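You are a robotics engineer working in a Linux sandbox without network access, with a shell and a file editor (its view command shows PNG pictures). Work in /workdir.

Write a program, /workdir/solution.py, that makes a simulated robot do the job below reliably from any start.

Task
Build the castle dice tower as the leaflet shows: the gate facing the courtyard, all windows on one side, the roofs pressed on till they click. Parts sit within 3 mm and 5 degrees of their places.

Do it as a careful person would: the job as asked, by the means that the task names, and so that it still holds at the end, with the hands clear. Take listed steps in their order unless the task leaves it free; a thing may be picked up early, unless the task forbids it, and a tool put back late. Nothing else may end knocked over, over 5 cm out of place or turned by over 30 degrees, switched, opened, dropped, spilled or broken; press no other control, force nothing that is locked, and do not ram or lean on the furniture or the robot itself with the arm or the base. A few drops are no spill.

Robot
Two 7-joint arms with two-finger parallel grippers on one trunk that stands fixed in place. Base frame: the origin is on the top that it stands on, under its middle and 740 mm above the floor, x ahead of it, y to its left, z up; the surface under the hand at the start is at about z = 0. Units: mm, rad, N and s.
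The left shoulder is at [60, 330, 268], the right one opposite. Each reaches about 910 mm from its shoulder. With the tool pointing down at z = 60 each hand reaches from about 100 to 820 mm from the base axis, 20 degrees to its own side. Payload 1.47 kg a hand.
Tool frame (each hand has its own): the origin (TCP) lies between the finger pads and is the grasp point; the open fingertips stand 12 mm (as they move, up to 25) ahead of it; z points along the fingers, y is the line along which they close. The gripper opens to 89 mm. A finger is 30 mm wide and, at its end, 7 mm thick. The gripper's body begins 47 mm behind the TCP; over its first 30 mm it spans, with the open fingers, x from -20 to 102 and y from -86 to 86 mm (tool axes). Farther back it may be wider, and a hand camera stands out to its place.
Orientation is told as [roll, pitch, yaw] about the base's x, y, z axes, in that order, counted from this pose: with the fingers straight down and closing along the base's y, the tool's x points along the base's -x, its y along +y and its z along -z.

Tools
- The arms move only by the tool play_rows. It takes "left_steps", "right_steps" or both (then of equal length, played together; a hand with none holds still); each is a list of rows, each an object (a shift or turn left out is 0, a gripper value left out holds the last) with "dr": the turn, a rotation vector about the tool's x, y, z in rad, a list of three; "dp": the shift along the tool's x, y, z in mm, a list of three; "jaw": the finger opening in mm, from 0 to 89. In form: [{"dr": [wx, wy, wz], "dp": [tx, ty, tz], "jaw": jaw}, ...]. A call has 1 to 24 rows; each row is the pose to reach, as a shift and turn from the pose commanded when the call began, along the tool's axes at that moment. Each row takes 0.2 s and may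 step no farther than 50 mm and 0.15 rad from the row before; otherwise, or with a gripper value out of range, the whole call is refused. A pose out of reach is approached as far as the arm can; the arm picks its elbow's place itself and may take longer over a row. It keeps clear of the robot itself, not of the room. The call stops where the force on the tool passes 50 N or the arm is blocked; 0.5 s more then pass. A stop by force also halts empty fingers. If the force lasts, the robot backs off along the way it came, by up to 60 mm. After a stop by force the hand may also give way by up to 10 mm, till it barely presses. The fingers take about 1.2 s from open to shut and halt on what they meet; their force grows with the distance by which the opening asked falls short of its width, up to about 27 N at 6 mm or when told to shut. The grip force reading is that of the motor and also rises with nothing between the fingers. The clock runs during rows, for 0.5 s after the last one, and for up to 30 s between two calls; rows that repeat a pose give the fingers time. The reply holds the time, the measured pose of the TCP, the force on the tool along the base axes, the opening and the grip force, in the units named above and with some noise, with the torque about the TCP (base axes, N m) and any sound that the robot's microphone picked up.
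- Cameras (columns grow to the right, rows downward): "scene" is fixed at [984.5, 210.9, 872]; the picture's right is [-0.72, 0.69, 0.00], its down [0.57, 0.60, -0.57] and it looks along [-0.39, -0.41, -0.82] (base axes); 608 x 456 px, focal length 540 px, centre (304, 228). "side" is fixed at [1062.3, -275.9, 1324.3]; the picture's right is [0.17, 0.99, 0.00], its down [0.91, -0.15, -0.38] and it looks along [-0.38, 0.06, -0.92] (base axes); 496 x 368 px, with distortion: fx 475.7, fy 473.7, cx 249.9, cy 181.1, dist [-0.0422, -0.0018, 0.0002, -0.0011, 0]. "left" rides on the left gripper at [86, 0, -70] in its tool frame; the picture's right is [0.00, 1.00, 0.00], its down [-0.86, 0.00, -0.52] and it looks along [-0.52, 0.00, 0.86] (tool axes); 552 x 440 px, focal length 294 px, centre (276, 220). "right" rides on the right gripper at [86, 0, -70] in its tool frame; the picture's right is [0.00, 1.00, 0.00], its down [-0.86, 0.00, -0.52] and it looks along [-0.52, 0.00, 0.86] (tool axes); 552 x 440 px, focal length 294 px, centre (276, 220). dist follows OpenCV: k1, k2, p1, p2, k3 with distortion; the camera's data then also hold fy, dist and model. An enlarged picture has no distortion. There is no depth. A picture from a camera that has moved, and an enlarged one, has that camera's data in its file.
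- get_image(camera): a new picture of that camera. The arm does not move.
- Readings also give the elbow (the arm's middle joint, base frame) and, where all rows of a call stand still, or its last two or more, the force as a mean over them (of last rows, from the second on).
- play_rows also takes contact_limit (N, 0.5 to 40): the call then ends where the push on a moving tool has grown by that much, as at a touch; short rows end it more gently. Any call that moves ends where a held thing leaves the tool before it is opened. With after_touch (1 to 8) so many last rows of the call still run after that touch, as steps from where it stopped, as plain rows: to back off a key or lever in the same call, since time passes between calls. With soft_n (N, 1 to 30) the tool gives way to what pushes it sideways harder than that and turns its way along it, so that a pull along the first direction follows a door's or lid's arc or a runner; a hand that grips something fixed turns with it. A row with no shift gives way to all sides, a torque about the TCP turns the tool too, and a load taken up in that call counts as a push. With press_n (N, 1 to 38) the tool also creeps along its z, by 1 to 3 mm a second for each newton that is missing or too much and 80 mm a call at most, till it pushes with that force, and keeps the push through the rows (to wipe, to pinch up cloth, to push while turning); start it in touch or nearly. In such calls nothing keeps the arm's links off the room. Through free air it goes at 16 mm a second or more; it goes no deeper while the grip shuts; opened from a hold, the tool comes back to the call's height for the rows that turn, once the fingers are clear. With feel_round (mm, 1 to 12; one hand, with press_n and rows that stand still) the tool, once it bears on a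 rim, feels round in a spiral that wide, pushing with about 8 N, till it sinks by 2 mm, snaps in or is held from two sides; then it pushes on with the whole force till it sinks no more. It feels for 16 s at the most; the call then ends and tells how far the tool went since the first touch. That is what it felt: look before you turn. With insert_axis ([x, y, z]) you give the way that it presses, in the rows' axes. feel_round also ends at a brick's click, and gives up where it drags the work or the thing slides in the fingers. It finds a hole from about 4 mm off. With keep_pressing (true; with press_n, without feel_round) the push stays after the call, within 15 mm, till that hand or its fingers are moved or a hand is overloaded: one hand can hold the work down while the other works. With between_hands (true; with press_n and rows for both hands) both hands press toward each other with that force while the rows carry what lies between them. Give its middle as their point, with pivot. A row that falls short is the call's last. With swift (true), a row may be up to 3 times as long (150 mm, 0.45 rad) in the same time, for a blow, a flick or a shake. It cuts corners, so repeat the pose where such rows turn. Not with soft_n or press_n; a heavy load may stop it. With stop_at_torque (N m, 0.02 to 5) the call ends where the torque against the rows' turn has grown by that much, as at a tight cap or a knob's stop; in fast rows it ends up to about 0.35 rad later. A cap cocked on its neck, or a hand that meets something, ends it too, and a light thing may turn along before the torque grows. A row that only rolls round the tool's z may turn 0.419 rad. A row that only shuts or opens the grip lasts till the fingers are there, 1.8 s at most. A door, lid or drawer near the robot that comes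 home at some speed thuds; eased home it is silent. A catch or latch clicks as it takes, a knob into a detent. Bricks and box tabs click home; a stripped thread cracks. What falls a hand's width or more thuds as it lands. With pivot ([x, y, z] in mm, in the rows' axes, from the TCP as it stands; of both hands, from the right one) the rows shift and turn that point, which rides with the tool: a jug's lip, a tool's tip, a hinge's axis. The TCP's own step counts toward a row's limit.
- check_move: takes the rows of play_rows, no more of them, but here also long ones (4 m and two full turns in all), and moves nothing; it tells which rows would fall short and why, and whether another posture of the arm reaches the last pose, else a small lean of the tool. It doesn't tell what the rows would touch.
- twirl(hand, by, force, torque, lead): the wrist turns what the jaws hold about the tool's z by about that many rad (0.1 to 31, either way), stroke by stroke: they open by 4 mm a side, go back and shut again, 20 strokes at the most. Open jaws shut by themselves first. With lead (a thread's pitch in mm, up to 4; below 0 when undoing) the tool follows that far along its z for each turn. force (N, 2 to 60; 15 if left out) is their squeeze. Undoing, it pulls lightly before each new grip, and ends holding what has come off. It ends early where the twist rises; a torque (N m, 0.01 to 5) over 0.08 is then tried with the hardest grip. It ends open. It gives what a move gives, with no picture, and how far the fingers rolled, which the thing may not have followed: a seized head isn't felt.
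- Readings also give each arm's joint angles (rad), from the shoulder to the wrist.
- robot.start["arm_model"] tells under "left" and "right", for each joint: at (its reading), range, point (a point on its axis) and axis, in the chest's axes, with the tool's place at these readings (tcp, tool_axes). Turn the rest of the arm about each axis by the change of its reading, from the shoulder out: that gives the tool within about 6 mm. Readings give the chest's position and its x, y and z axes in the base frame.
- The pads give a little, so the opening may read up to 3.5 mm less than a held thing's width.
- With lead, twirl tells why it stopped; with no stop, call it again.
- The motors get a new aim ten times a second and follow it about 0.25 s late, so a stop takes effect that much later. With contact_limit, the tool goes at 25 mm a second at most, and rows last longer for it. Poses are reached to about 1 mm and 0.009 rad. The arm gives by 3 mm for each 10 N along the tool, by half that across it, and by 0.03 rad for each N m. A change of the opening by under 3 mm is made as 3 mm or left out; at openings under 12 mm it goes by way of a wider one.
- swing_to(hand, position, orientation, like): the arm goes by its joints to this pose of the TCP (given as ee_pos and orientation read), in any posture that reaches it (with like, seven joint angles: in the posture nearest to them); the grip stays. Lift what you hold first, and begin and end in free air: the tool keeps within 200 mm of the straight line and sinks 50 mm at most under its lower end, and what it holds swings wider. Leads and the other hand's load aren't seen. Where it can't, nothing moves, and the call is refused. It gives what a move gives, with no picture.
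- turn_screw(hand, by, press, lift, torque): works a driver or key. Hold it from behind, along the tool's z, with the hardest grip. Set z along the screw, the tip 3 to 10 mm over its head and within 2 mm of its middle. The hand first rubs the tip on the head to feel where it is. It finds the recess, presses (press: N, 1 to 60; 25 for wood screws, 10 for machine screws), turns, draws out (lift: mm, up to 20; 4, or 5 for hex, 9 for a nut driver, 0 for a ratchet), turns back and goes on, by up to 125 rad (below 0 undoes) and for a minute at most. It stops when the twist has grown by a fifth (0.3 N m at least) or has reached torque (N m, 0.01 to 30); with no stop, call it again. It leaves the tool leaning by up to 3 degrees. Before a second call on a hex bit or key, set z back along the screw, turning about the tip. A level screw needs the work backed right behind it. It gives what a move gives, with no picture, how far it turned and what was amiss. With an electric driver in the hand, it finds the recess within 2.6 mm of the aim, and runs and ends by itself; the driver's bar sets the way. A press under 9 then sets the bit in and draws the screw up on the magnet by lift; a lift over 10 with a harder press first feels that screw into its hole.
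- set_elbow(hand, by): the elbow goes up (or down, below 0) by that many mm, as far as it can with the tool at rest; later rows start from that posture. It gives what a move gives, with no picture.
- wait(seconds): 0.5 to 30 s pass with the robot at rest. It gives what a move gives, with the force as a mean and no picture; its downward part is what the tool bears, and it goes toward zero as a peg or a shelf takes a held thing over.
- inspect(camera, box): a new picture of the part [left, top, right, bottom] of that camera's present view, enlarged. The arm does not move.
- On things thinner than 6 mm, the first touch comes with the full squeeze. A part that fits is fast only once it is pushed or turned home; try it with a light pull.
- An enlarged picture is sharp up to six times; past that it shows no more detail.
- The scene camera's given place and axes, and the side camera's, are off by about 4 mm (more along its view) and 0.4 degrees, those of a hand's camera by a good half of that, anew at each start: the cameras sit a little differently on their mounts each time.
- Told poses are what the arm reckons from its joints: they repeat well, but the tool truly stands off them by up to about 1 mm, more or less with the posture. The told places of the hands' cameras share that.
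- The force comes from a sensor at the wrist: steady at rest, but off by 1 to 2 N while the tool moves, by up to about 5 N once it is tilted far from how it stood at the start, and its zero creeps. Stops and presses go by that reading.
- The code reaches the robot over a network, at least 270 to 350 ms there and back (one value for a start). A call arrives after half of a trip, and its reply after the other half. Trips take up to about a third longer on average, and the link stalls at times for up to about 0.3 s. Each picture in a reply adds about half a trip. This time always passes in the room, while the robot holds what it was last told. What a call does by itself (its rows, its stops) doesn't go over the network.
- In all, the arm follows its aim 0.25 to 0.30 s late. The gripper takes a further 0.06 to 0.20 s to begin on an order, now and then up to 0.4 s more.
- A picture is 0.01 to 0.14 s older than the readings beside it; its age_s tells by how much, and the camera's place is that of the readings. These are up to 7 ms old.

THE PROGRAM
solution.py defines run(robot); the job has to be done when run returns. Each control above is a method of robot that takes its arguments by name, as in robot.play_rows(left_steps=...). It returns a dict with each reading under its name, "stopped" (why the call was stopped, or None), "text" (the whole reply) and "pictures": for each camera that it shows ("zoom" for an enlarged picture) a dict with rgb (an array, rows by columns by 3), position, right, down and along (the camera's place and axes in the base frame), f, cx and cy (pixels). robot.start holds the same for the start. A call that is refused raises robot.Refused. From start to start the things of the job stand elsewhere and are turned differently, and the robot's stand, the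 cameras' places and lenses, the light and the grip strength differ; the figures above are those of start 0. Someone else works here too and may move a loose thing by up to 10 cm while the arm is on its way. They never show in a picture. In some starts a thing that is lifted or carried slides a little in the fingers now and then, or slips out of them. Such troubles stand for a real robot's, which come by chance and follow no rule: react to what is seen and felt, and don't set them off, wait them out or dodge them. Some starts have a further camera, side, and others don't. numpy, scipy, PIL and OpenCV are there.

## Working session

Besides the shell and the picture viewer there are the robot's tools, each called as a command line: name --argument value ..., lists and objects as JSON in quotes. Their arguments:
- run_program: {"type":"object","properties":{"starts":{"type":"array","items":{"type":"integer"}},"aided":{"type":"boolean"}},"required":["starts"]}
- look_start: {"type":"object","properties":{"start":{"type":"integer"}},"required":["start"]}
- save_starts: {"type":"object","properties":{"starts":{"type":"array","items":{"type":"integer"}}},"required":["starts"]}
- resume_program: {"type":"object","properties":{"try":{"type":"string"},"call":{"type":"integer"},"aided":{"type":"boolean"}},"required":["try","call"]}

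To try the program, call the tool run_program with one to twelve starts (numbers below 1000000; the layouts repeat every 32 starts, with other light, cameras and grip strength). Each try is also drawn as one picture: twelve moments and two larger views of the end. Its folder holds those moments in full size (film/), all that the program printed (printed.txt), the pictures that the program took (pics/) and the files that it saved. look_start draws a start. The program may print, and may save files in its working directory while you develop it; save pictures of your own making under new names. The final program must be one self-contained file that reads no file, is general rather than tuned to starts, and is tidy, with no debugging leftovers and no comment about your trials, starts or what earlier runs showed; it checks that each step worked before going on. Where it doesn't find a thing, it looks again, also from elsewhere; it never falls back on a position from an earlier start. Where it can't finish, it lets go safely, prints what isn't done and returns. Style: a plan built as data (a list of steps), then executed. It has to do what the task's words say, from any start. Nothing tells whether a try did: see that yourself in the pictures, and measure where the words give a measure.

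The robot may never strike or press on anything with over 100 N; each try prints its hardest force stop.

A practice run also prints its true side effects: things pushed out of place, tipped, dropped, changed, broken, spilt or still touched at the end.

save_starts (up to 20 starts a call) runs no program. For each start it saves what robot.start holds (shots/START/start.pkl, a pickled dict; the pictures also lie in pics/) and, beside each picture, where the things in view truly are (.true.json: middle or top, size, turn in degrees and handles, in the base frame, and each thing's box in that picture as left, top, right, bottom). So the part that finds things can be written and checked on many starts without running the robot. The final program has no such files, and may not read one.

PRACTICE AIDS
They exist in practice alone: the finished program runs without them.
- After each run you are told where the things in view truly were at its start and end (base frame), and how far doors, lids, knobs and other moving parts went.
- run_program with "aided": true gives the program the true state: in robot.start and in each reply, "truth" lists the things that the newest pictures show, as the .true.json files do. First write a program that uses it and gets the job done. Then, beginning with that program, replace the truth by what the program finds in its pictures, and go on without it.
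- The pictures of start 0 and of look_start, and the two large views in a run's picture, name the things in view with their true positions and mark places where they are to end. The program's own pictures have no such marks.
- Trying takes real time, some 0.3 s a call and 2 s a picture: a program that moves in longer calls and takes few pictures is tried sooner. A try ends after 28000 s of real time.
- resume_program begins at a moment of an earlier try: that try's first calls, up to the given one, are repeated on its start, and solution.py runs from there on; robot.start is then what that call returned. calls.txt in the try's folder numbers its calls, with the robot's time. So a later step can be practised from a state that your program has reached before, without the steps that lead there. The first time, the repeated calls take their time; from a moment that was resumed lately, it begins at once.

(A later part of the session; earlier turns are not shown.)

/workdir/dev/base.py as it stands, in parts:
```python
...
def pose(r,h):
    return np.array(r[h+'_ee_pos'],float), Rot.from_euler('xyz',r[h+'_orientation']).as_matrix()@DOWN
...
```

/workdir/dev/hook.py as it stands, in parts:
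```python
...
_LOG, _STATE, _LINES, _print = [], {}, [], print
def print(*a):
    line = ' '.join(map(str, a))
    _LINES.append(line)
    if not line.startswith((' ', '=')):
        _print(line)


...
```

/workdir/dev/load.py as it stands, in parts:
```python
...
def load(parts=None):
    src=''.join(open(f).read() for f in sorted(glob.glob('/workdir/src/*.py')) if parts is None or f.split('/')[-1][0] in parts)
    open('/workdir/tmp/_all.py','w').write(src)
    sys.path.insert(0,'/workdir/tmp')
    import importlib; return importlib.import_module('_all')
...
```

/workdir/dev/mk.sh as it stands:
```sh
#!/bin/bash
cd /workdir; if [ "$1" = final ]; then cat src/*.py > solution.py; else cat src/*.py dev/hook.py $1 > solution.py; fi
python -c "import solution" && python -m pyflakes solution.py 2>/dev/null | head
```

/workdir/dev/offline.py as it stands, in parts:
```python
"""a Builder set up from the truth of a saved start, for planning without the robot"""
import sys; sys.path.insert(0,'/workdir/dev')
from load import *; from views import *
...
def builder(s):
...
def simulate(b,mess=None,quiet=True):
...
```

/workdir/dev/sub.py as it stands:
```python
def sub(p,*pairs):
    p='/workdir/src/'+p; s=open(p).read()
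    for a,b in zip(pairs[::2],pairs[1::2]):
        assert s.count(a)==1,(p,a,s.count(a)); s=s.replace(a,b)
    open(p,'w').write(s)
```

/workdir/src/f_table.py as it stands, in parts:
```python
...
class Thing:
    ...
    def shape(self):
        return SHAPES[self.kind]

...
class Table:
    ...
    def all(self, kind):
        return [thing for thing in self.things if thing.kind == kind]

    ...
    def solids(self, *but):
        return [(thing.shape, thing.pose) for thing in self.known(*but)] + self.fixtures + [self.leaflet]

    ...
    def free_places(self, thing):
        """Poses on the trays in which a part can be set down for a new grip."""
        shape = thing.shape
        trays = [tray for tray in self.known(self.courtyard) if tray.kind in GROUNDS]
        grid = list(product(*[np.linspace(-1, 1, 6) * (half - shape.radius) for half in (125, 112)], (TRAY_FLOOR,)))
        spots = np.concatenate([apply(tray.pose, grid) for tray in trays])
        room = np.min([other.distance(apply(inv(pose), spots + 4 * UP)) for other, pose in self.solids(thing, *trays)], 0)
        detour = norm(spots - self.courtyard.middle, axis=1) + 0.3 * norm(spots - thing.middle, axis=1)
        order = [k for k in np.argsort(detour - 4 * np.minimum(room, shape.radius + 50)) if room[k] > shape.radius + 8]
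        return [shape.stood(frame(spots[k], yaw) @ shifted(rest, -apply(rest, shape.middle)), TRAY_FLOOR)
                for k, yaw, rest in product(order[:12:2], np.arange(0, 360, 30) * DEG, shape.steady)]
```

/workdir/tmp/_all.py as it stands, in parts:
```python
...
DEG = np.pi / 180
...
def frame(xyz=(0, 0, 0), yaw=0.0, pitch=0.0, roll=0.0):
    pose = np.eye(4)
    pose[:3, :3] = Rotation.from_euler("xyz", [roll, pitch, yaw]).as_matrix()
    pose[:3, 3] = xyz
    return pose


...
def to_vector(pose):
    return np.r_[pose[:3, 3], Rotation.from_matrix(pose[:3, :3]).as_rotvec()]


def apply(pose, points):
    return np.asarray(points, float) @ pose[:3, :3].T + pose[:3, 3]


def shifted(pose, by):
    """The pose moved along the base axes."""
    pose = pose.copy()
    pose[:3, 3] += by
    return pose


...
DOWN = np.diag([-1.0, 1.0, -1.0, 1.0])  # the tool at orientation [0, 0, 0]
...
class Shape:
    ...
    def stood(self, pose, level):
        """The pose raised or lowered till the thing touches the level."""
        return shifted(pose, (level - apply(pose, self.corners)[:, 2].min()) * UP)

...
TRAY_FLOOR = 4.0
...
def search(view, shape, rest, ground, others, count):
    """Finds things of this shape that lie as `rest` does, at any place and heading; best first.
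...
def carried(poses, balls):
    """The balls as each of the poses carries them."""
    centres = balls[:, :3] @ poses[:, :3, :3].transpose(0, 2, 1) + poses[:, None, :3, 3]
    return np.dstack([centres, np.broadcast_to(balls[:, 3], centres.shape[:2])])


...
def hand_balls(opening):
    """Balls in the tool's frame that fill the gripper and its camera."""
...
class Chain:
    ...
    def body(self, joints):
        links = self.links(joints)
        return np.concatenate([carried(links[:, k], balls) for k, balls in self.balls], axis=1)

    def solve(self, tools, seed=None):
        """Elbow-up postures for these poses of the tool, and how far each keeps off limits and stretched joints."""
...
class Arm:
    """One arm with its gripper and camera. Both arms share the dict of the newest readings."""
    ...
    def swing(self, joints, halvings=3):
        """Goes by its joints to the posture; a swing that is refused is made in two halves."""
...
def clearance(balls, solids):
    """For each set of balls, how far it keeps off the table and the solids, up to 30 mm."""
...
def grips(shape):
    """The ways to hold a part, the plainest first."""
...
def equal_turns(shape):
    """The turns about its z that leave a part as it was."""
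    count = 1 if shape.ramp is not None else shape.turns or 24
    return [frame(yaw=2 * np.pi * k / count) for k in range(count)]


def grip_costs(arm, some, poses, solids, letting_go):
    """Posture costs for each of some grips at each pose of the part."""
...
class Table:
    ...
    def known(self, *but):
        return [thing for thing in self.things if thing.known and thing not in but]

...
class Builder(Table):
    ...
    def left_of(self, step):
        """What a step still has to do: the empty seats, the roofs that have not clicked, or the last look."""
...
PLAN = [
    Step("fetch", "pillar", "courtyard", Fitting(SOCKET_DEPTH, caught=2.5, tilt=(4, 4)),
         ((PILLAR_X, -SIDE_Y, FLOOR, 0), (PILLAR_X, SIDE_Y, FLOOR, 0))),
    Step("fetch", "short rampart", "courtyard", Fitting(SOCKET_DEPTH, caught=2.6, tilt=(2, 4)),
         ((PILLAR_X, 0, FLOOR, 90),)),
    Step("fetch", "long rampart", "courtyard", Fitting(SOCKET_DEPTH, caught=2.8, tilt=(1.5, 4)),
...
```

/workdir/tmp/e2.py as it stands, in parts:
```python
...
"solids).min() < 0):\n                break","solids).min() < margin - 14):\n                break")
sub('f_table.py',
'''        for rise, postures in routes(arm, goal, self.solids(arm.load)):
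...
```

```bash
cd /workdir && cat > tmp/e.py <<'E'
import sys; sys.path.insert(0,'/workdir/dev')
from sub import sub
sub('f_table.py',
'np.linspace(-1, 1, 6) * (half - shape.radius) for half in (125, 112)','np.linspace(-1, 1, 16) * (half - shape.radius) for half in (128, 115)',
'''        order = [k for k in np.argsort(detour - 4 * np.minimum(room, shape.radius + 50)) if room[k] > shape.radius + 8]
        return [shape.stood(frame(spots[k], yaw) @ shifted(rest, -apply(rest, shape.middle)), TRAY_FLOOR)
                for k, yaw, rest in product(order[:12:2], np.arange(0, 360, 30) * DEG, shape.steady)]
''','''        best = []
        for k in np.argsort(detour - 4 * np.minimum(room, shape.radius + 50)):
            if room[k] > shape.radius + 5 and all(norm(spots[k] - spot) > 55 for spot in best):
                best.append(spots[k])
        return [shape.stood(frame(spot, yaw) @ shifted(rest, -apply(rest, shape.middle)), TRAY_FLOOR)
                for spot, yaw, rest in product(best[:6], np.arange(0, 360, 30) * DEG, shape.steady)]
''')
E
python tmp/e.py; cat > tmp/d1.py <<'E'
import sys; sys.path.insert(0,'dev')
from offline import *
b=builder(1)
def mess(b,t):
    if 'pennant' in t.kind or (t.kind=='roof' and t.pose[0,3]<190):
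        step=[s for s in PLAN if s.kind==t.kind][0]; goals=[b.courtyard.pose@seat@turn for seat in b.left_of(step) for turn in equal_turns(t.shape)]
        for arm in b.arms:
            G=grips(t.shape); src=list(t.pose@np.array(equal_turns(t.shape)))
            G=[g for g in G if g.slack==6 and g.cost<3]
            a=grip_costs(arm,G,src,b.solids(t),False).min(1); c=grip_costs(arm,G,goals,b.solids(t),True).min(1)
            ang=lambda g:int(round(np.degrees(np.arctan2(g.hold[0,2],-g.hold[2,2]))))
            print(t.kind,arm.side,'take',sorted({(ang(g),int(g.hold[1,1])) for g,x in zip(G,a) if np.isfinite(x)}),'\n   goal',sorted({(ang(g),int(g.hold[1,1])) for g,x in zip(G,c) if np.isfinite(x)}))
print(simulate(b,mess))
E
OMP_NUM_THREADS=1 python tmp/d1.py
```

```text
roof left take [] 
   goal [(-82, -1), (-82, 1), (-75, -1), (-75, 1), (-68, -1), (-68, 1), (-60, -1), (-60, 1), (-53, 0), (-45, -1), (-45, 1), (-38, -1), (-38, 1), (-30, -1), (-30, 1), (-22, -1), (-22, 1), (-15, -1), (-15, 1), (-7, 0), (0, -1), (0, 1), (7, 0), (15, -1), (15, 1), (22, -1), (22, 1), (30, -1), (30, 1), (38, -1), (38, 1), (45, -1), (45, 1), (53, 0), (60, -1), (60, 1), (68, -1), (68, 1), (75, -1), (75, 1), (82, -1), (82, 1)]
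roof right take [] 
   goal [(-53, 0), (-45, -1), (-45, 1), (-38, -1), (-38, 1), (-30, -1), (-30, 1), (-22, -1), (-22, 1), (-15, -1), (-15, 1), (-7, 0), (0, -1), (0, 1), (7, 0), (15, -1), (15, 1), (22, -1), (22, 1), (30, -1), (30, 1), (38, -1), (38, 1), (45, -1), (45, 1), (53, 0)]
red pennant left take [(15, 1), (22, 1), (30, 1), (38, 1), (45, 1), (53, 0)] 
   goal [(-82, 1), (-75, 1), (-68, -1), (-68, 1), (-60, -1), (-60, 1), (-53, 0), (-45, -1), (-45, 1), (-38, -1), (-38, 1), (-30, -1), (-30, 1), (-22, -1), (-22, 1), (-15, -1), (-15, 1), (-7, 0), (0, -1), (7, 0)]
red pennant right take [(-7, 0), (0, 1), (7, 0), (15, -1), (15, 1), (22, -1), (22, 1), (30, -1), (30, 1), (38, -1), (38, 1), (45, -1), (45, 1), (53, 0), (60, -1), (68, -1), (75, -1)] 
   goal [(-22, -1), (-22, 1), (-15, -1), (-15, 1), (-7, 0), (0, -1), (7, 0)]
yellow pennant left take [(30, 1), (38, 1), (45, 1), (53, 0)] 
   goal [(-82, 1), (-75, 1), (-68, -1), (-68, 1), (-60, -1), (-60, 1), (-53, 0), (-45, -1), (-45, 1), (-38, -1), (-38, 1), (-30, -1), (-30, 1), (-22, -1), (-22, 1), (-15, -1), (-15, 1), (-7, 0), (0, -1), (7, 0)]
yellow pennant right take [(22, 1), (30, 1), (38, 1), (45, -1), (45, 1), (53, 0), (60, -1), (68, -1), (75, -1)] 
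   goal [(-30, -1), (-30, 1), (-22, -1), (-22, 1), (-15, -1), (-15, 1), (-7, 0), (0, -1), (7, 0)]
['roofL r c4.7 t35>82 (2s)', 'roof NONE (27s)', 'red p NONE (0s)', 'yello NONE (0s)']
```

```bash
cd /workdir && cat > tmp/d1.py <<'E'
import sys; sys.path.insert(0,'dev')
from offline import *
b=builder(1)
def mess(b,t):
    if 'yellow' in t.kind:
        goal=b.courtyard.pose@frame((81,36,38)); arm=b.arms[1]
        for g in grips(t.shape):
            a=int(round(np.degrees(np.arctan2(g.hold[0,2],-g.hold[2,2]))))
            if g.slack==6 and a in(7,15,22,30) and abs((inv(g.hold)@[0,0,43,1])[0])<1:
                tool=(goal@g.hold)[None]; j,lw=arm.chain.solve(tool)
                print(a,g.hold[1,1],tool[0,:3,2],j,lw,[(k,round(float(c),1)) for k,c in [(t.kind,clearance(carried(tool,hand_balls(13)),[(t.shape,t.pose)])[0]) for t in b.known(t)] if c<25],clearance(arm.chain.body(j),b.solids(t)))
print(simulate(b,mess))
E
OMP_NUM_THREADS=1 python tmp/d1.py
```

```text
7 0.9999999999999999 [ 0.04  0.12 -0.99] [[0.74 0.33 0.   2.05 0.1  0.65 2.57]] [0.49] [('purple storey', -10.4), ('crown', -11.0), ('roof', 12.2), ('roof', -9.9), ('roof', 9.1), ('pillar', 19.6)] [30.]
7 -0.9999999999999999 [ 0.04  0.12 -0.99] [[ 0.74  0.33  0.    2.05  0.1   0.65 -0.57]] [0.6] [('pillar', 19.6)] [30.]
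15 1.0 [ 0.08  0.24 -0.97] [[0.73 0.28 0.   2.16 0.27 0.48 2.41]] [0.43] [('purple storey', -16.8), ('beige storey', 17.1), ('crown', -16.9), ('roof', 12.1), ('roof', -11.1), ('roof', 12.1), ('pillar', 17.8)] [15.95]
15 -1.0 [ 0.08  0.24 -0.97] [[ 0.73  0.28  0.    2.16  0.27  0.48 -0.73]] [0.43] [('purple storey', 20.3), ('crown', 20.0), ('roof', 5.7), ('pillar', 17.8)] [15.94]
22 1.0 [ 0.12  0.36 -0.92] [[0.75 0.25 0.   2.25 0.57 0.34 2.13]] [0.29] [('purple storey', -16.8), ('beige storey', 1.5), ('crown', -13.5), ('roof', 17.4), ('roof', -11.1), ('roof', 2.8), ('pillar', 16.1), ('red pennant', 23.1)] [5.09]
22 -1.0 [ 0.12  0.36 -0.92] [[ 0.75  0.25  0.    2.25  0.57  0.34 -1.01]] [0.29] [('purple storey', 7.6), ('crown', 7.6), ('roof', -5.0), ('roof', 2.8), ('pillar', 16.1), ('red pennant', 23.1)] [5.08]
30 1.0 [ 0.16  0.47 -0.87] [[0.77 0.25 0.   2.28 1.03 0.27 1.71]] [0.22] [('purple storey', -16.8), ('beige storey', -15.1), ('crown', -13.6), ('long rampart', 24.6), ('short rampart', 24.6), ('roof', 8.5), ('roof', -6.3), ('roof', -6.3), ('pillar', 14.6), ('red pennant', 24.6)] [-8.29]
30 -1.0 [ 0.16  0.47 -0.87] [[ 0.77  0.25  0.    2.28  1.03  0.27 -1.43]] [0.22] [('purple storey', -3.6), ('crown', -3.8), ('long rampart', 24.6), ('short rampart', 24.6), ('roof', -6.3), ('roof', -6.3), ('pillar', 14.6), ('red pennant', 24.6)] [-8.3]
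['roofL r c4.7 t35>82 (2s)', 'roof NONE (25s)', 'red p NONE (0s)', 'yello NONE (0s)']
```

```bash
cd /workdir && cat > tmp/x4.py <<'E'

def run(robot):
    import re
    readings = dict(robot.start)
    L, R = arms = [Arm(robot, s, readings) for s in ('left', 'right')]
    for a in arms:
        a.swing(a.chain.solve(a.rest[None])[0][0])
    out = []
    for yaw in (90, 150, 210, 270, 330):
        R.swing(R.chain.solve((frame((330, 150, 150), yaw * DEG) @ DOWN)[None])[0][0])
        for az, z, tilt in product((-75, -60, -40, -15), (30, 90), (0, 10, 20)):
            d = np.array([np.cos(az * DEG), np.sin(az * DEG), 0])
            rot = frame(yaw=az * DEG) @ frame(pitch=tilt * DEG) @ frame(yaw=(yaw - az) * DEG) @ DOWN
            far, near = shifted(rot, (60, 330, z) + 290 * d), shifted(rot, (60, 330, z) + 60 * d)
            vs = [to_vector(inv(R.tool) @ g) for g in (far, near)]
            r = robot.check_move(right_steps=[{'dp': v[:3].tolist(), 'dr': v[3:].tolist()} for v in vs])
            m = re.search(r'row 2: (.*?); short by ([\d.]+) mm and ([\d.]+)', r['text'])
            if m and 'row 1' not in r['text']:
                out.append((yaw, az, z, tilt, 60 + float(m[2]), shifted(near, float(m[2]) * d), m[1], m[3]))
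            else:
                _print(yaw, az, z, tilt, r['text'][:200])
    _pickle.dump((out, L.joints), open('probe.pkl', 'wb'))
E
dev/mk.sh tmp/x4.py
```

```text
(no output)
```

run_program --starts '[0]'

```text
start 0: the program ran to its end; ended at 61 s after 127 calls; force stops 0; side effects: none; picture: runs/022_start0/film.png
truly, at the start (base frame, mm): castle courtyard middle [556.0, -203.0, 7.0], turned 81.0 degrees; grey gatehouse middle [491.0, -430.0, 34.0], turned 92.0 degrees; beige storey middle [614.0, -546.0, 28.0], turned 92.0 degrees; purple storey middle [611.0, -426.0, 28.0], turned 92.0 degrees; battlement crown middle [494.0, -550.0, 24.0], turned 92.0 degrees; long rampart middle [650.0, 50.0, 21.0], turned 90.0 degrees; long rampart middle [595.0, 50.0, 21.0], turned 90.0 degrees; short rampart middle [650.0, 170.0, 21.0], turned 180.0 degrees; corner pillar middle [465.0, 0.0, 26.0], turned 90.0 degrees; red pennant middle [465.0, 125.0, 30.0], turned 90.0 degrees; corner pillar middle [465.0, 55.0, 26.0], turned 90.0 degrees; yellow pennant middle [465.0, 190.0, 30.0], turned 90.0 degrees; blue turret roof middle [533.0, 5.0, 17.0], turned 90.0 degrees; blue turret roof middle [511.0, 48.0, 11.0], turned -99.0 degrees; blue turret roof middle [542.0, 94.0, 11.0], turned -59.0 degrees; blue turret roof middle [533.0, 170.0, 17.0], turned 90.0 degrees
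truly, at the end (base frame, mm): castle courtyard middle [556.0, -203.0, 7.0], turned 81.0 degrees; grey gatehouse middle [491.0, -430.0, 34.0], turned 92.0 degrees; beige storey middle [614.0, -546.0, 28.0], turned 92.0 degrees; purple storey middle [611.0, -426.0, 28.0], turned 92.0 degrees; battlement crown middle [494.0, -550.0, 24.0], turned 92.0 degrees; long rampart middle [650.0, 50.0, 21.0], turned 90.0 degrees; long rampart middle [595.0, 50.0, 21.0], turned 90.0 degrees; short rampart middle [650.0, 170.0, 21.0], turned 180.0 degrees; corner pillar middle [465.0, 0.0, 26.0], turned 90.0 degrees; red pennant middle [465.0, 125.0, 30.0], turned 90.0 degrees; corner pillar middle [465.0, 55.0, 26.0], turned 90.0 degrees; yellow pennant middle [465.0, 190.0, 30.0], turned 90.0 degrees; blue turret roof middle [533.0, 5.0, 17.0], turned 90.0 degrees; blue turret roof middle [511.0, 48.0, 11.0], turned -99.0 degrees; blue turret roof middle [542.0, 94.0, 11.0], turned -59.0 degrees; blue turret roof middle [533.0, 170.0, 17.0], turned 90.0 degrees
```

```bash
cd /workdir && cat > tmp/d2.py <<'E'
import sys; sys.path.insert(0,'dev')
from offline import *
b=builder(0); out,J=pickle.load(open(sorted(glob.glob('runs/*/probe.pkl'))[-1],'rb')); arm=b.arms[1]
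print(J)
rows={}
for yaw,az,z,tilt,d,pose,why,rad in out:
    j,lw=arm.chain.solve(pose[None])
    c=min(clearance(carried(pose[None],hand_balls(89)),arm.twin)[0],clearance(arm.chain.body(j),arm.twin)[0])
    rows.setdefault((az,z,tilt),[]).append(f"{yaw}:{d:4.0f}({c:4.0f}){why[-4:]}")
for k,v in rows.items(): print(k,' '.join(v))
E
OMP_NUM_THREADS=1 python tmp/d2.py
```

```text
[-0.57 -0.55  0.01  2.25  0.01  1.44 -0.57]
(-75, 30, 0) 90: 181( -23) arm 150: 181( -13) arm 210: 181( -13) arm 270: 181( -32) arm 330: 182( -15) arm
(-75, 30, 10) 90: 133( -30) arm 150: 133( -38) arm 210: 136( -38) arm 270: 154( -41)body 330: 135( -38) arm
(-75, 30, 20) 90:  89( -44) arm 150: 120( -34)body 210: 126( -30)body 270: 135( -43)body 330: 120( -34)body
(-75, 90, 0) 90: 182( -23) arm 150: 182( -18) arm 210: 184( -25) arm 270: 184( -66) arm 330: 184( -28) arm
(-75, 90, 10) 90: 145( -42) arm 150: 149( -30) arm 210: 153( -44) arm 270: 149( -80) arm 330: 146( -48) arm
(-75, 90, 20) 90: 116( -52) arm 150: 119( -47) arm 210: 123( -57) arm 270: 136( -81) arm 330: 119( -56) arm
(-60, 30, 0) 90: 178( -21) arm 150: 178( -21) arm 210: 179( -15) arm 270: 178( -32) arm 330: 179( -32) arm
(-60, 30, 10) 90: 135( -32) arm 150: 136( -32) arm 210: 143( -32)body 270: 141( -40) arm 330: 136( -40) arm
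(-60, 30, 20) 90:  97( -38) arm 150: 113( -38)body 210: 133( -24)body 270: 122( -44)body 330: 118( -44)body
(-60, 90, 0) 90: 179( -20) arm 150: 179( -20) arm 210: 192( -21) arm 270: 179( -55) arm 330: 181( -53) arm
(-60, 90, 10) 90: 148( -33) arm 150: 148( -33) arm 210: 164( -36) arm 270: 148( -69) arm 330: 149( -68) arm
(-60, 90, 20) 90: 126( -36) arm 150: 120( -43) arm 210: 135( -52) arm 270: 120( -78) arm 330: 120( -78) arm
(-40, 30, 0) 90: 169( -25) arm 150: 169( -25) arm 210: 169( -25) arm 270: 169( -25) arm 330: 175( -32) arm
(-40, 30, 10) 90: 130( -41) arm 150: 130( -34) arm 210: 146( -29)body 270: 130( -41) arm 330: 159( -41)body
(-40, 30, 20) 90: 123( -30)body 150:  97( -37) arm 210: 136( -21)body 270: 123( -30)body 330: 139( -41)body
(-40, 90, 0) 90: 169( -26) arm 150: 171( -34) arm 210: 175( -32) arm 270: 181( -23) arm 330: 171( -66) arm
(-40, 90, 10) 90: 143( -39) arm 150: 141( -46) arm 210: 146( -49) arm 270: 152( -35) arm 330: 152( -81) arm
(-40, 90, 20) 90: 117( -52) arm 150: 120( -49) arm 210: 125( -57)body 270: 123( -46) arm 330: 130( -91) arm
(-15, 30, 0) 90: 169( -25) arm 150: 141( -53) arm 210: 141( -53) arm 270: 169( -25) arm 330: 178( -32)body
(-15, 30, 10) 90: 149( -26)body 150: 118( -41)body 210: 135( -35) arm 270: 149( -26)body 330: 162( -38)body
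(-15, 30, 20) 90: 138( -19)body 150: 103( -37) arm 210: 130( -23)body 270: 139( -18)body 330: 142( -36)body
(-15, 90, 0) 90: 155( -43) arm 150: 141( -63) arm 210: 140( -54) arm 270: 153( -43) arm 330: 172( -66)body
(-15, 90, 10) 90: 139( -51)body 150: 106( -80) arm 210: 130( -47)body 270: 139( -51)body 330: 155( -80) arm
(-15, 90, 20) 90: 126( -57)body 150:  97( -70)body 210: 117( -48)body 270: 128( -56)body 330: 135( -82) arm
```

```bash
cd /workdir && ls && wc -l src/* && cat dev/mk.sh && cat src/a_head.py src/b_shapes.py
```

```text
dev
pics
runs
shots
solution.py
src
start0
tmp
   83 src/a_head.py
  355 src/b_shapes.py
  384 src/c_vision.py
  241 src/d_arm.py
  200 src/e_planner.py
  251 src/f_table.py
  409 src/g_builder.py
 1923 total
#!/bin/bash
cd /workdir; if [ "$1" = final ]; then cat src/*.py > solution.py; else cat src/*.py dev/hook.py $1 > solution.py; fi
python -c "import solution" && python -m pyflakes solution.py 2>/dev/null | head
"""Builds the castle dice tower of the leaflet with two arms and their cameras.

Units are mm, rad and N. Poses are 4 x 4 matrices in the base frame. A part's own frame has
its origin under its middle and z up; x runs along a rampart, toward the gate, along a flag,
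and on the courtyard from the tower to the pillars. Windows lie on the -y side.
"""
from collections import Counter
from dataclasses import dataclass, replace
from functools import cached_property, lru_cache, partial
from itertools import product

import cv2
import numpy as np
from numpy.linalg import inv, norm
from scipy.spatial import ConvexHull
from scipy.spatial.distance import cdist
from scipy.spatial.transform import Rotation

DEG = np.pi / 180
UP = np.array([0.0, 0.0, 1.0])


class Trouble(Exception):
    """A step did not work out."""


# ------------------------------------------------------------------ poses

def frame(xyz=(0, 0, 0), yaw=0.0, pitch=0.0, roll=0.0):
    pose = np.eye(4)
    pose[:3, :3] = Rotation.from_euler("xyz", [roll, pitch, yaw]).as_matrix()
    pose[:3, 3] = xyz
    return pose


def from_vector(v):
    """The pose of a shift v[:3] and a rotation vector v[3:]."""
    pose = np.eye(4)
    pose[:3, :3] = Rotation.from_rotvec(v[3:]).as_matrix()
    pose[:3, 3] = v[:3]
    return pose


def axes_pose(position, axes):
    """The pose with these x, y and z axes."""
    return from_vector(np.r_[position, Rotation.from_matrix(np.transpose(axes)).as_rotvec()])


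def to_vector(pose):
    return np.r_[pose[:3, 3], Rotation.from_matrix(pose[:3, :3]).as_rotvec()]


def apply(pose, points):
    return np.asarray(points, float) @ pose[:3, :3].T + pose[:3, 3]


def shifted(pose, by):
    """The pose moved along the base axes."""
    pose = pose.copy()
    pose[:3, 3] += by
    return pose


def heading(pose):
    return np.arctan2(pose[1, 0], pose[0, 0])


def lean(pose):
    """The angle between the pose's z and the vertical."""
    return np.arccos(np.clip(pose[2, 2], -1, 1))


def angle_between(a, b):
    return norm(to_vector(inv(a) @ b)[3:])


def apart(a, b):
    """The level distance between two poses."""
    return norm(a[:2, 3] - b[:2, 3])


DOWN = np.diag([-1.0, 1.0, -1.0, 1.0])  # the tool at orientation [0, 0, 0]


# ------------------------------------------------------------------ models of the things

class Shape:
    """Convex solids, with the edges that a camera can see on them."""

    def __init__(self, colour=None, turns=1, lying=()):
        self.colour = colour
        self.turns = turns  # how often its edges look the same in a full turn; 0 for a round thing
        self.rests = [np.eye(4)] + [frame(pitch=p * DEG, roll=r * DEG) for p, r in lying]
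        self.steady = self.rests[:2]  # the ways in which it may be set down
        self.solids, self.edges, self.flanks, self.pinches, self.nips = [], [], [], [], []
        self.painted = self.solids  # the solids that bear its colour
        self.ramp = self.window = self.holder = self.marks = None
        self.sway = 0.0  # how far it may lean where it stands
        self.sketches = {}

    def outline(self, points, closed=True):
        points = [np.array(p, float) for p in points]
        self.edges += zip(points, points[1:] + points[:1] if closed else points[1:])

    def rectangle(self, x0, x1, y0, y1, z):
        self.outline([(x0, y0, z), (x1, y0, z), (x1, y1, z), (x0, y1, z)])

    def uprights(self, x0, x1, y0, y1, z0, z1):
        for x, y in product((x0, x1), (y0, y1)):
            self.outline([(x, y, z0), (x, y, z1)], closed=False)

    def block(self, x0, x1, y0, y1, z0, z1):
        self.solids.append(np.array(list(product((x0, x1), (y0, y1), (z0, z1))), float))

    def box(self, x0, x1, y0, y1, z0, z1, rims=None):
        self.block(x0, x1, y0, y1, z0, z1)
        self.uprights(x0, x1, y0, y1, z0, z1)
        for z in (z0, z1) if rims is None else rims:
            self.rectangle(x0, x1, y0, y1, z)

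    @staticmethod
    def circle(x, y, z, radius, count=20):
        angles = np.arange(count) * 2 * np.pi / count
        return np.c_[x + radius * np.cos(angles), y + radius * np.sin(angles), np.full(count, z)]

    def ring(self, x, y, z, radius):
        count = int(np.clip(4 * radius, 10, 32))
        self.outline(self.circle(x, y, z, radius * (1 + (np.pi / count) ** 2 / 3), count))

    def cone(self, x, y, z0, r0, z1, r1):
        self.solids.append(np.r_[self.circle(x, y, z0, r0), self.circle(x, y, z1, r1)])
        self.flanks.append((x, y, z0, r0, z1, r1))

    def pinch(self, point, yaw, width, depths, offsets=(0, -5, 5, -9, 9), cost=0.0):
        """A place to take it by, across y turned by `yaw`; the fingertips go one of the depths past the point."""
        self.pinches.append((frame(point, yaw * DEG), width, depths, offsets, cost))

    def nip(self, point, yaw, width, cost=0.0):
        """A place to take it by its edges when it lies flat; from a cost of 2 on, it leaves no room for a second hand."""
        self.nips += [(frame(point) @ inv(rest) @ frame(yaw=yaw * DEG), width, cost) for rest in self.rests[1:]]

    @cached_property
    def corners(self):
        return np.concatenate(self.solids)

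    @cached_property
    def middle(self):
        return (self.corners.min(0) + self.corners.max(0)) / 2

    @cached_property
    def radius(self):
        return norm(self.corners - self.middle, axis=1).max()

    @cached_property
    def planes(self):
        """For each solid, its faces as rows [normal, offset]; inside is below zero."""
        return [np.unique(ConvexHull(s).equations.round(4), axis=0) for s in self.solids]

    def stood(self, pose, level):
        """The pose raised or lowered till the thing touches the level."""
        return shifted(pose, (level - apply(pose, self.corners)[:, 2].min()) * UP)

    def farthest(self, one, other):
        """How far any corner moves between two poses."""
        return norm(apply(one, self.corners) - apply(other, self.corners), axis=1).max()

    def surroundings(self, pose, margin):
        corners = apply(pose, self.corners)
        return np.concatenate([corners + step for step in margin * np.r_[np.eye(3)[:2], -np.eye(3)[:2]]])

    def hides(self, points, eye):
        hidden = np.zeros(len(points), bool)
        for planes in self.planes:
            depth = -(points @ planes[:, :3].T + planes[:, 3]) - 0.06
            rate = (eye - points) @ planes[:, :3].T + 1e-9
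            enter = np.where(rate < 0, depth / rate, 0).max(1)
            leave = np.where(rate > 0, depth / rate, 1).min(1)
            hidden |= np.maximum(enter, 0) < np.minimum(leave, 1)
        return hidden

    def distance(self, points):
        """A lower bound on the distance of the points from the thing."""
        return np.min([(points @ p[:, :3].T + p[:, 3]).max(-1) for p in self.planes], axis=0)

    def samples(self, eye, spacing):
        """Points on the edges and outlines that show from the eye, and their directions."""
        lines = list(self.edges)
        for x, y, z0, r0, z1, r1 in self.flanks:
            dx, dy, dz = eye - (x, y, z0)
            cosine = (r0 - dz * (r0 - r1) / (z1 - z0)) / max(np.hypot(dx, dy), 1e-6)
            if abs(cosine) < 1:
                for a in np.arctan2(dy, dx) + np.array([1, -1]) * np.arccos(cosine):
                    lines.append([(x + r * np.cos(a), y + r * np.sin(a), z) for r, z in ((r0, z0), (r1, z1))])
        lines = np.array(lines, float)
        spans = lines[:, 1] - lines[:, 0]
        lengths = norm(spans, axis=1)
        counts = np.maximum(1, np.round(lengths / spacing)).astype(int)
        which = np.repeat(np.arange(len(lines)), counts)
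        along = np.concatenate([(np.arange(n) + 0.5) / n for n in counts])
        points = lines[which, 0] + spans[which] * along[:, None]
        seen = ~self.hides(points, eye)
        return points[seen], (spans / lengths[:, None])[which][seen]

    def sketch(self, eye):
        """Some sixty samples as they show from about the eye's direction."""
        direction = tuple(np.round(6 * (eye - self.middle) / norm(eye - self.middle)))
        if direction not in self.sketches:
            points, directions = self.samples(self.middle + 60 * np.array(direction), self.radius / 10)
            some = np.linspace(0, len(points) - 1, min(60, len(points))).astype(int)
            self.sketches[direction] = points[some], directions[some]
        return self.sketches[direction]


SOCKET_DEPTH = 6.0  # how far a part goes into the courtyard or the storey under it
COURT_TOP = 14.0
TRAY_FLOOR = 4.0
TOWER_X, PILLAR_X, RAMPART_X, SIDE_Y = -64.0, 81.0, 19.0, 36.0
PEG_XY, TURRET_TOP = 22.0, 33.6


def courtyard_shape():
    shape = Shape("felt")
    shape.block(-100, 100, -50, 50, 0, COURT_TOP)
    shape.rectangle(-100, 100, -50, 50, COURT_TOP)
    shape.rectangle(-34, 70, -31, 31, COURT_TOP + 0.2)
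    holes = [(TOWER_X, 0, 24.85, 24.85), (PILLAR_X, 0, 2.58, 23.2)]
    for y in (-SIDE_Y, SIDE_Y):
        holes += [(RAMPART_X, y, 48.25, 2.58), (PILLAR_X, y, 9.18, 9.18)]
    for x, y, a, b in holes:
        shape.rectangle(x - a, x + a, y - b, y + b, COURT_TOP)
    shape.painted = [np.array(list(product((-34, 70), (-31, 31), (COURT_TOP,))), float)]
    return shape


def storey_shape(colour, height, ramp):
    """`ramp` gives x and z of the two ends of the green ramp inside."""
    shape = Shape(colour, turns=4, lying=[(90, 0), (180, 0)])
    shape.box(-27.83, 27.83, -27.83, 27.83, SOCKET_DEPTH, height)
    shape.block(-24.5, 24.5, -24.5, 24.5, 0, SOCKET_DEPTH)
    for half, z in ((24.98, height), (24.5, 0)):
        shape.rectangle(-half, half, -half, half, z)
    walls = Shape()
    for a, b in ((-28, -25), (25, 28)):
        walls.block(a, b, -28, 28, SOCKET_DEPTH, height)
        walls.block(-28, 28, a, b, SOCKET_DEPTH, height)
    shape.painted = walls.solids
    shape.ramp = np.array(ramp, float)
    shape.pinch((0, 0, height - 9), 90, 56, (9,))
    shape.pinch((0, 0, height - 7), 0, 56, (6,), cost=0.8)
    shape.window = np.array(list(product((-4, 0, 4), (-28.5,), height - np.array([19, 23, 27]))))
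    return shape


def crown_shape():
    shape = Shape("stone", turns=4, lying=[(90, 0), (180, 0)])
    wall = Shape()
    inner, outer = 25.09, 27.87
    wall.block(-PEG_XY, PEG_XY, inner, outer, SOCKET_DEPTH, 22)
    wall.box(-4.92, 4.92, inner, outer, 22, 27.93, rims=[27.93])
    wall.outline([(-16, outer, SOCKET_DEPTH), (16, outer, SOCKET_DEPTH)], closed=False)
    for y, side in product((inner, outer), (-1, 1)):
        wall.outline([(5 * side, y, 22), (15 * side, y, 22)], closed=False)
    for k in range(4):
        turn = frame(yaw=k * np.pi / 2)
        shape.solids += [apply(turn, s) for s in wall.solids]
        shape.edges += [apply(turn, e) for e in wall.edges]
        x, y, _ = apply(turn, (PEG_XY, PEG_XY, 0))
        shape.cone(x, y, SOCKET_DEPTH, 7.8, TURRET_TOP, 7.8)
        shape.cone(x, y, TURRET_TOP, 4, 39.04, 4)
        for z, radius in ((TURRET_TOP, 7.8), (39.04, 4), (40.06, 3)):
            shape.ring(x, y, z, radius)
    shape.painted = list(shape.solids)
    shape.block(-24.5, 24.5, -24.5, 24.5, 0, SOCKET_DEPTH)
    shape.pinch((0, 0, 16), 0, 56, (7,), offsets=(0,))
    return shape


def pillar_shape():
    shape = Shape("stone", turns=4, lying=[(87.8, 0), (180, 0)])
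    shape.box(-8.8, 8.8, -8.8, 8.8, 0.15, 29.85, rims=[0.15])
    shape.box(-9.98, 9.98, -9.98, 9.98, 29.85, 44)
    shape.rectangle(-2.67, 2.67, -2.67, 2.67, 44)
    shape.pinch((0, 0, 37), 0, 20, (7, 4))
    return shape


def rampart_shape(half, merlons):
    shape = Shape("tan", turns=2, lying=[(0, 90)])
    merlon, sill, face = 9.85, 28.25, 2.43
    shape.box(-half, half, -face, face, 0, sill, rims=[0])
    pitch = (2 * half - merlon) / (merlons - 1)
    for k in range(merlons):
        x = k * pitch - half
        shape.box(x, x + merlon, -face, face, sill, 34, rims=[34])
        if k:
            shape.rectangle(x - pitch + merlon, x, -face, face, sill)
    shape.pinch((0, 0, 24), 0, 4.5, (6,))
    for x in np.linspace(-1, 1, 7) * (half - 10):
        shape.nip((x, 0, 17), 0, 34, cost=0.0 if abs(x) > 35 else 2 + abs(x) / 50)
    for z in (17, 11, 23) if half < 35 else ():
        shape.nip((0, 0, z), 90, 2 * half, cost=abs(z - 17) / 12)
    shape.holder = Shape()
    shape.holder.block(-half - 3.8, half + 3.8, -5.2, 5.2, 0, 6)
    return shape


def roof_shape():
    shape = Shape("blue", turns=0, lying=[(116.8, 0)])
    profile = [(0, 9.92), (0.52, 10.42), (8.02, 10.42), (25.93, 1.21)]
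    for low, high in zip(profile, profile[1:]):
        shape.cone(0, 0, *low, *high)
    for z, radius in profile + [(0, 4.66)]:
        shape.ring(0, 0, z, radius)
    shape.pinch((0, 0, 4.5), 0, 21, (2.5, 4), offsets=(0, -2, 2))
    return shape


def pennant_shape(colour):
    shape = Shape(colour, lying=[(0, 90), (0, -90)])
    shape.cone(0, 0, 0.8, 2.39, 51, 2.39)
    shape.solids.append(np.r_[shape.circle(0, 0, 0, 1.5), shape.circle(0, 0, 52, 1.5)])
    for z, radius in ((0.8, 2.39), (51, 2.39), (52, 1.5)):
        shape.ring(0, 0, z, radius)
    flag = [(2, 33.1), (21.87, 36.7), (21.87, 46.37), (2, 49.67)]
    sides = [[(x, y, z) for x, z in flag] for y in (-1.36, 1.36)]
    shape.solids.append(np.concatenate(sides))
    for side in sides:
        shape.outline(side, closed=False)
    for k in (1, 2):
        shape.outline([side[k] for side in sides], closed=False)
    shape.sway, shape.steady, shape.rests[0] = 0.04, shape.rests[1:], frame(pitch=0.05)
    shape.pinch((0, 0, 43), 0, 4.7, (7,))
    for z, cost in ((11, 0.0), (6, 0.3), (15, 0.3)):
        shape.nip((0, 0, z), 90, 4.7, cost)
    shape.nip((9.8, 0, 42), 90, 24.3, cost=2.5)
    shape.holder = Shape()
    shape.holder.cone(0, 0, 0, 6.8, 13, 6.8)
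    return shape


def tray_shape(colour):
    shape = Shape(colour, turns=2)
    for a, b in ((-132, -128), (128, 132)):
        shape.block(-145, 145, a, b, 0, 10)
        shape.block(a + np.sign(a) * 13, b + np.sign(a) * 13, -132, 132, 0, 10)
    shape.block(-145, 145, -132, 132, 0, TRAY_FLOOR - 0.5)
    for side in (-1, 1):
        shape.outline([(-130, 131 * side, 10), (130, 131 * side, 10)], closed=False)
        shape.outline([(144 * side, -117, 10), (144 * side, 117, 10)], closed=False)
    return shape


def leaflet_shape(ridge, back, printed):
    """A tent whose front rises from the y axis to the ridge (x, z), and whose back comes down at x = `back`."""
    def front(across, up):
        return np.array([(v * ridge[0], u, v * ridge[1]) for u, v in product(across, np.divide(up, norm(ridge)))])

    shape, across, length = Shape(), np.linspace(-200, 200, 9), norm(ridge)
    shape.solids.append(np.r_[front((-211, 211), (0, length)), [(back, u, 0) for u in (-211, 211)]])
    paper = np.r_[front(across, np.linspace(100, length - 12, 4)), front(across[:5], (8, 45)), front(across[5:], (5,))]
    shape.marks = [
        ("paper", 1.0, paper),
        ("paper", -0.5, front((-223, 223), np.linspace(20, length - 12, 6))),
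        ("dark", 0.7, front((70, 100, 155, 185), (20, 73))) if printed else ("mat", -0.2, paper),
        ("mat", 0.7, np.array([(10, u, 0) for u in across])),
    ]
    return shape


def headroom_shape():
    """The room that anything on the table may take up."""
    shape = Shape()
    shape.block(200, 900, -900, 900, 0, 265)
    return shape


def stand_shape():
    """The feet of the arms, and the post between them."""
    shape = Shape()
    shape.block(-300, 70, -60, 60, 0, 110)
    shape.block(-300, 25, -30, 30, 0, 900)
    for y in (-330, 330):
        shape.cone(60, y, 0, 70, 190, 70)
    return shape


def column_shape():
    """The room that a parked arm takes up over its foot."""
    shape = Shape()
    shape.cone(0, 0, 0, 85, 130, 85)
    shape.cone(0, 0, 130, 140, 620, 140)
    return shape


def fingertip(opening):
    """How far the fingers reach past the TCP; they swing on links of 55 mm."""
    return np.sqrt(55 ** 2 - (opening / 2 - 9) ** 2) - 30.04


@lru_cache(None)
def fingers_shape(opening):
    """The fingers and knuckles, in the tool's frame."""
    shape, y, z = Shape(), opening / 2, fingertip(opening)
    for side in (-1, 1):
        shape.block(-16, 16, side * y, side * (y + 7), z - 39, z)
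        shape.block(-10, 10, side * y, side * (y + 14), z - 50, z - 12)
        shape.block(-19, 19, side * (y + 3), side * (y + 32), -75, z - 39)
    return shape


def pads_shape(opening):
    """The sharp edges of the finger pads, in the tool's frame."""
    shape, y, z = Shape(), opening / 2, fingertip(opening)
    shape.block(-1, 1, -1, 1, -1, 1)
    lines = [[(-10, y, z - 0.55), (10, y, z - 0.55)], [(-9, y, z - 37.74), (9, y, z - 37.74)],
             [(16, y + 6.83, z - 11), (16, y + 6.83, z - 2)]]
    lines += [[(x, y, z - 32), (x, y, z - 5)] for x in (-14.53, 14.53)]
    lines += [[(16, y + 3, z - back), (16, y + 6.2, z - back)] for back in (1.73, 39.1)]
    shape.edges = [np.array(line) * (1, side, 1) for line in lines for side in (-1, 1)]
    return shape


SHAPES = {
    "courtyard": courtyard_shape(),
    "pillar": pillar_shape(),
    "long rampart": rampart_shape(47.75, 6),
    "short rampart": rampart_shape(22.87, 3),
    "gatehouse": storey_shape("stone", 60, [(-25, 50.7), (21, 7.5)]),
    "beige storey": storey_shape("tan", 48, [(-1.8, 17), (25, 38.5)]),
    "purple storey": storey_shape("purple", 48, [(-25, 38.5), (1.8, 17)]),
    "crown": crown_shape(),
    "roof": roof_shape(),
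    "red pennant": pennant_shape("red"),
    "yellow pennant": pennant_shape("yellow"),
    "orange tray": tray_shape("orange"),
    "white tray": tray_shape("white"),
}
LEAFLETS = [leaflet_shape((-151, 262), -300, printed=True), leaflet_shape((-42, 170), -265, printed=False)]
```

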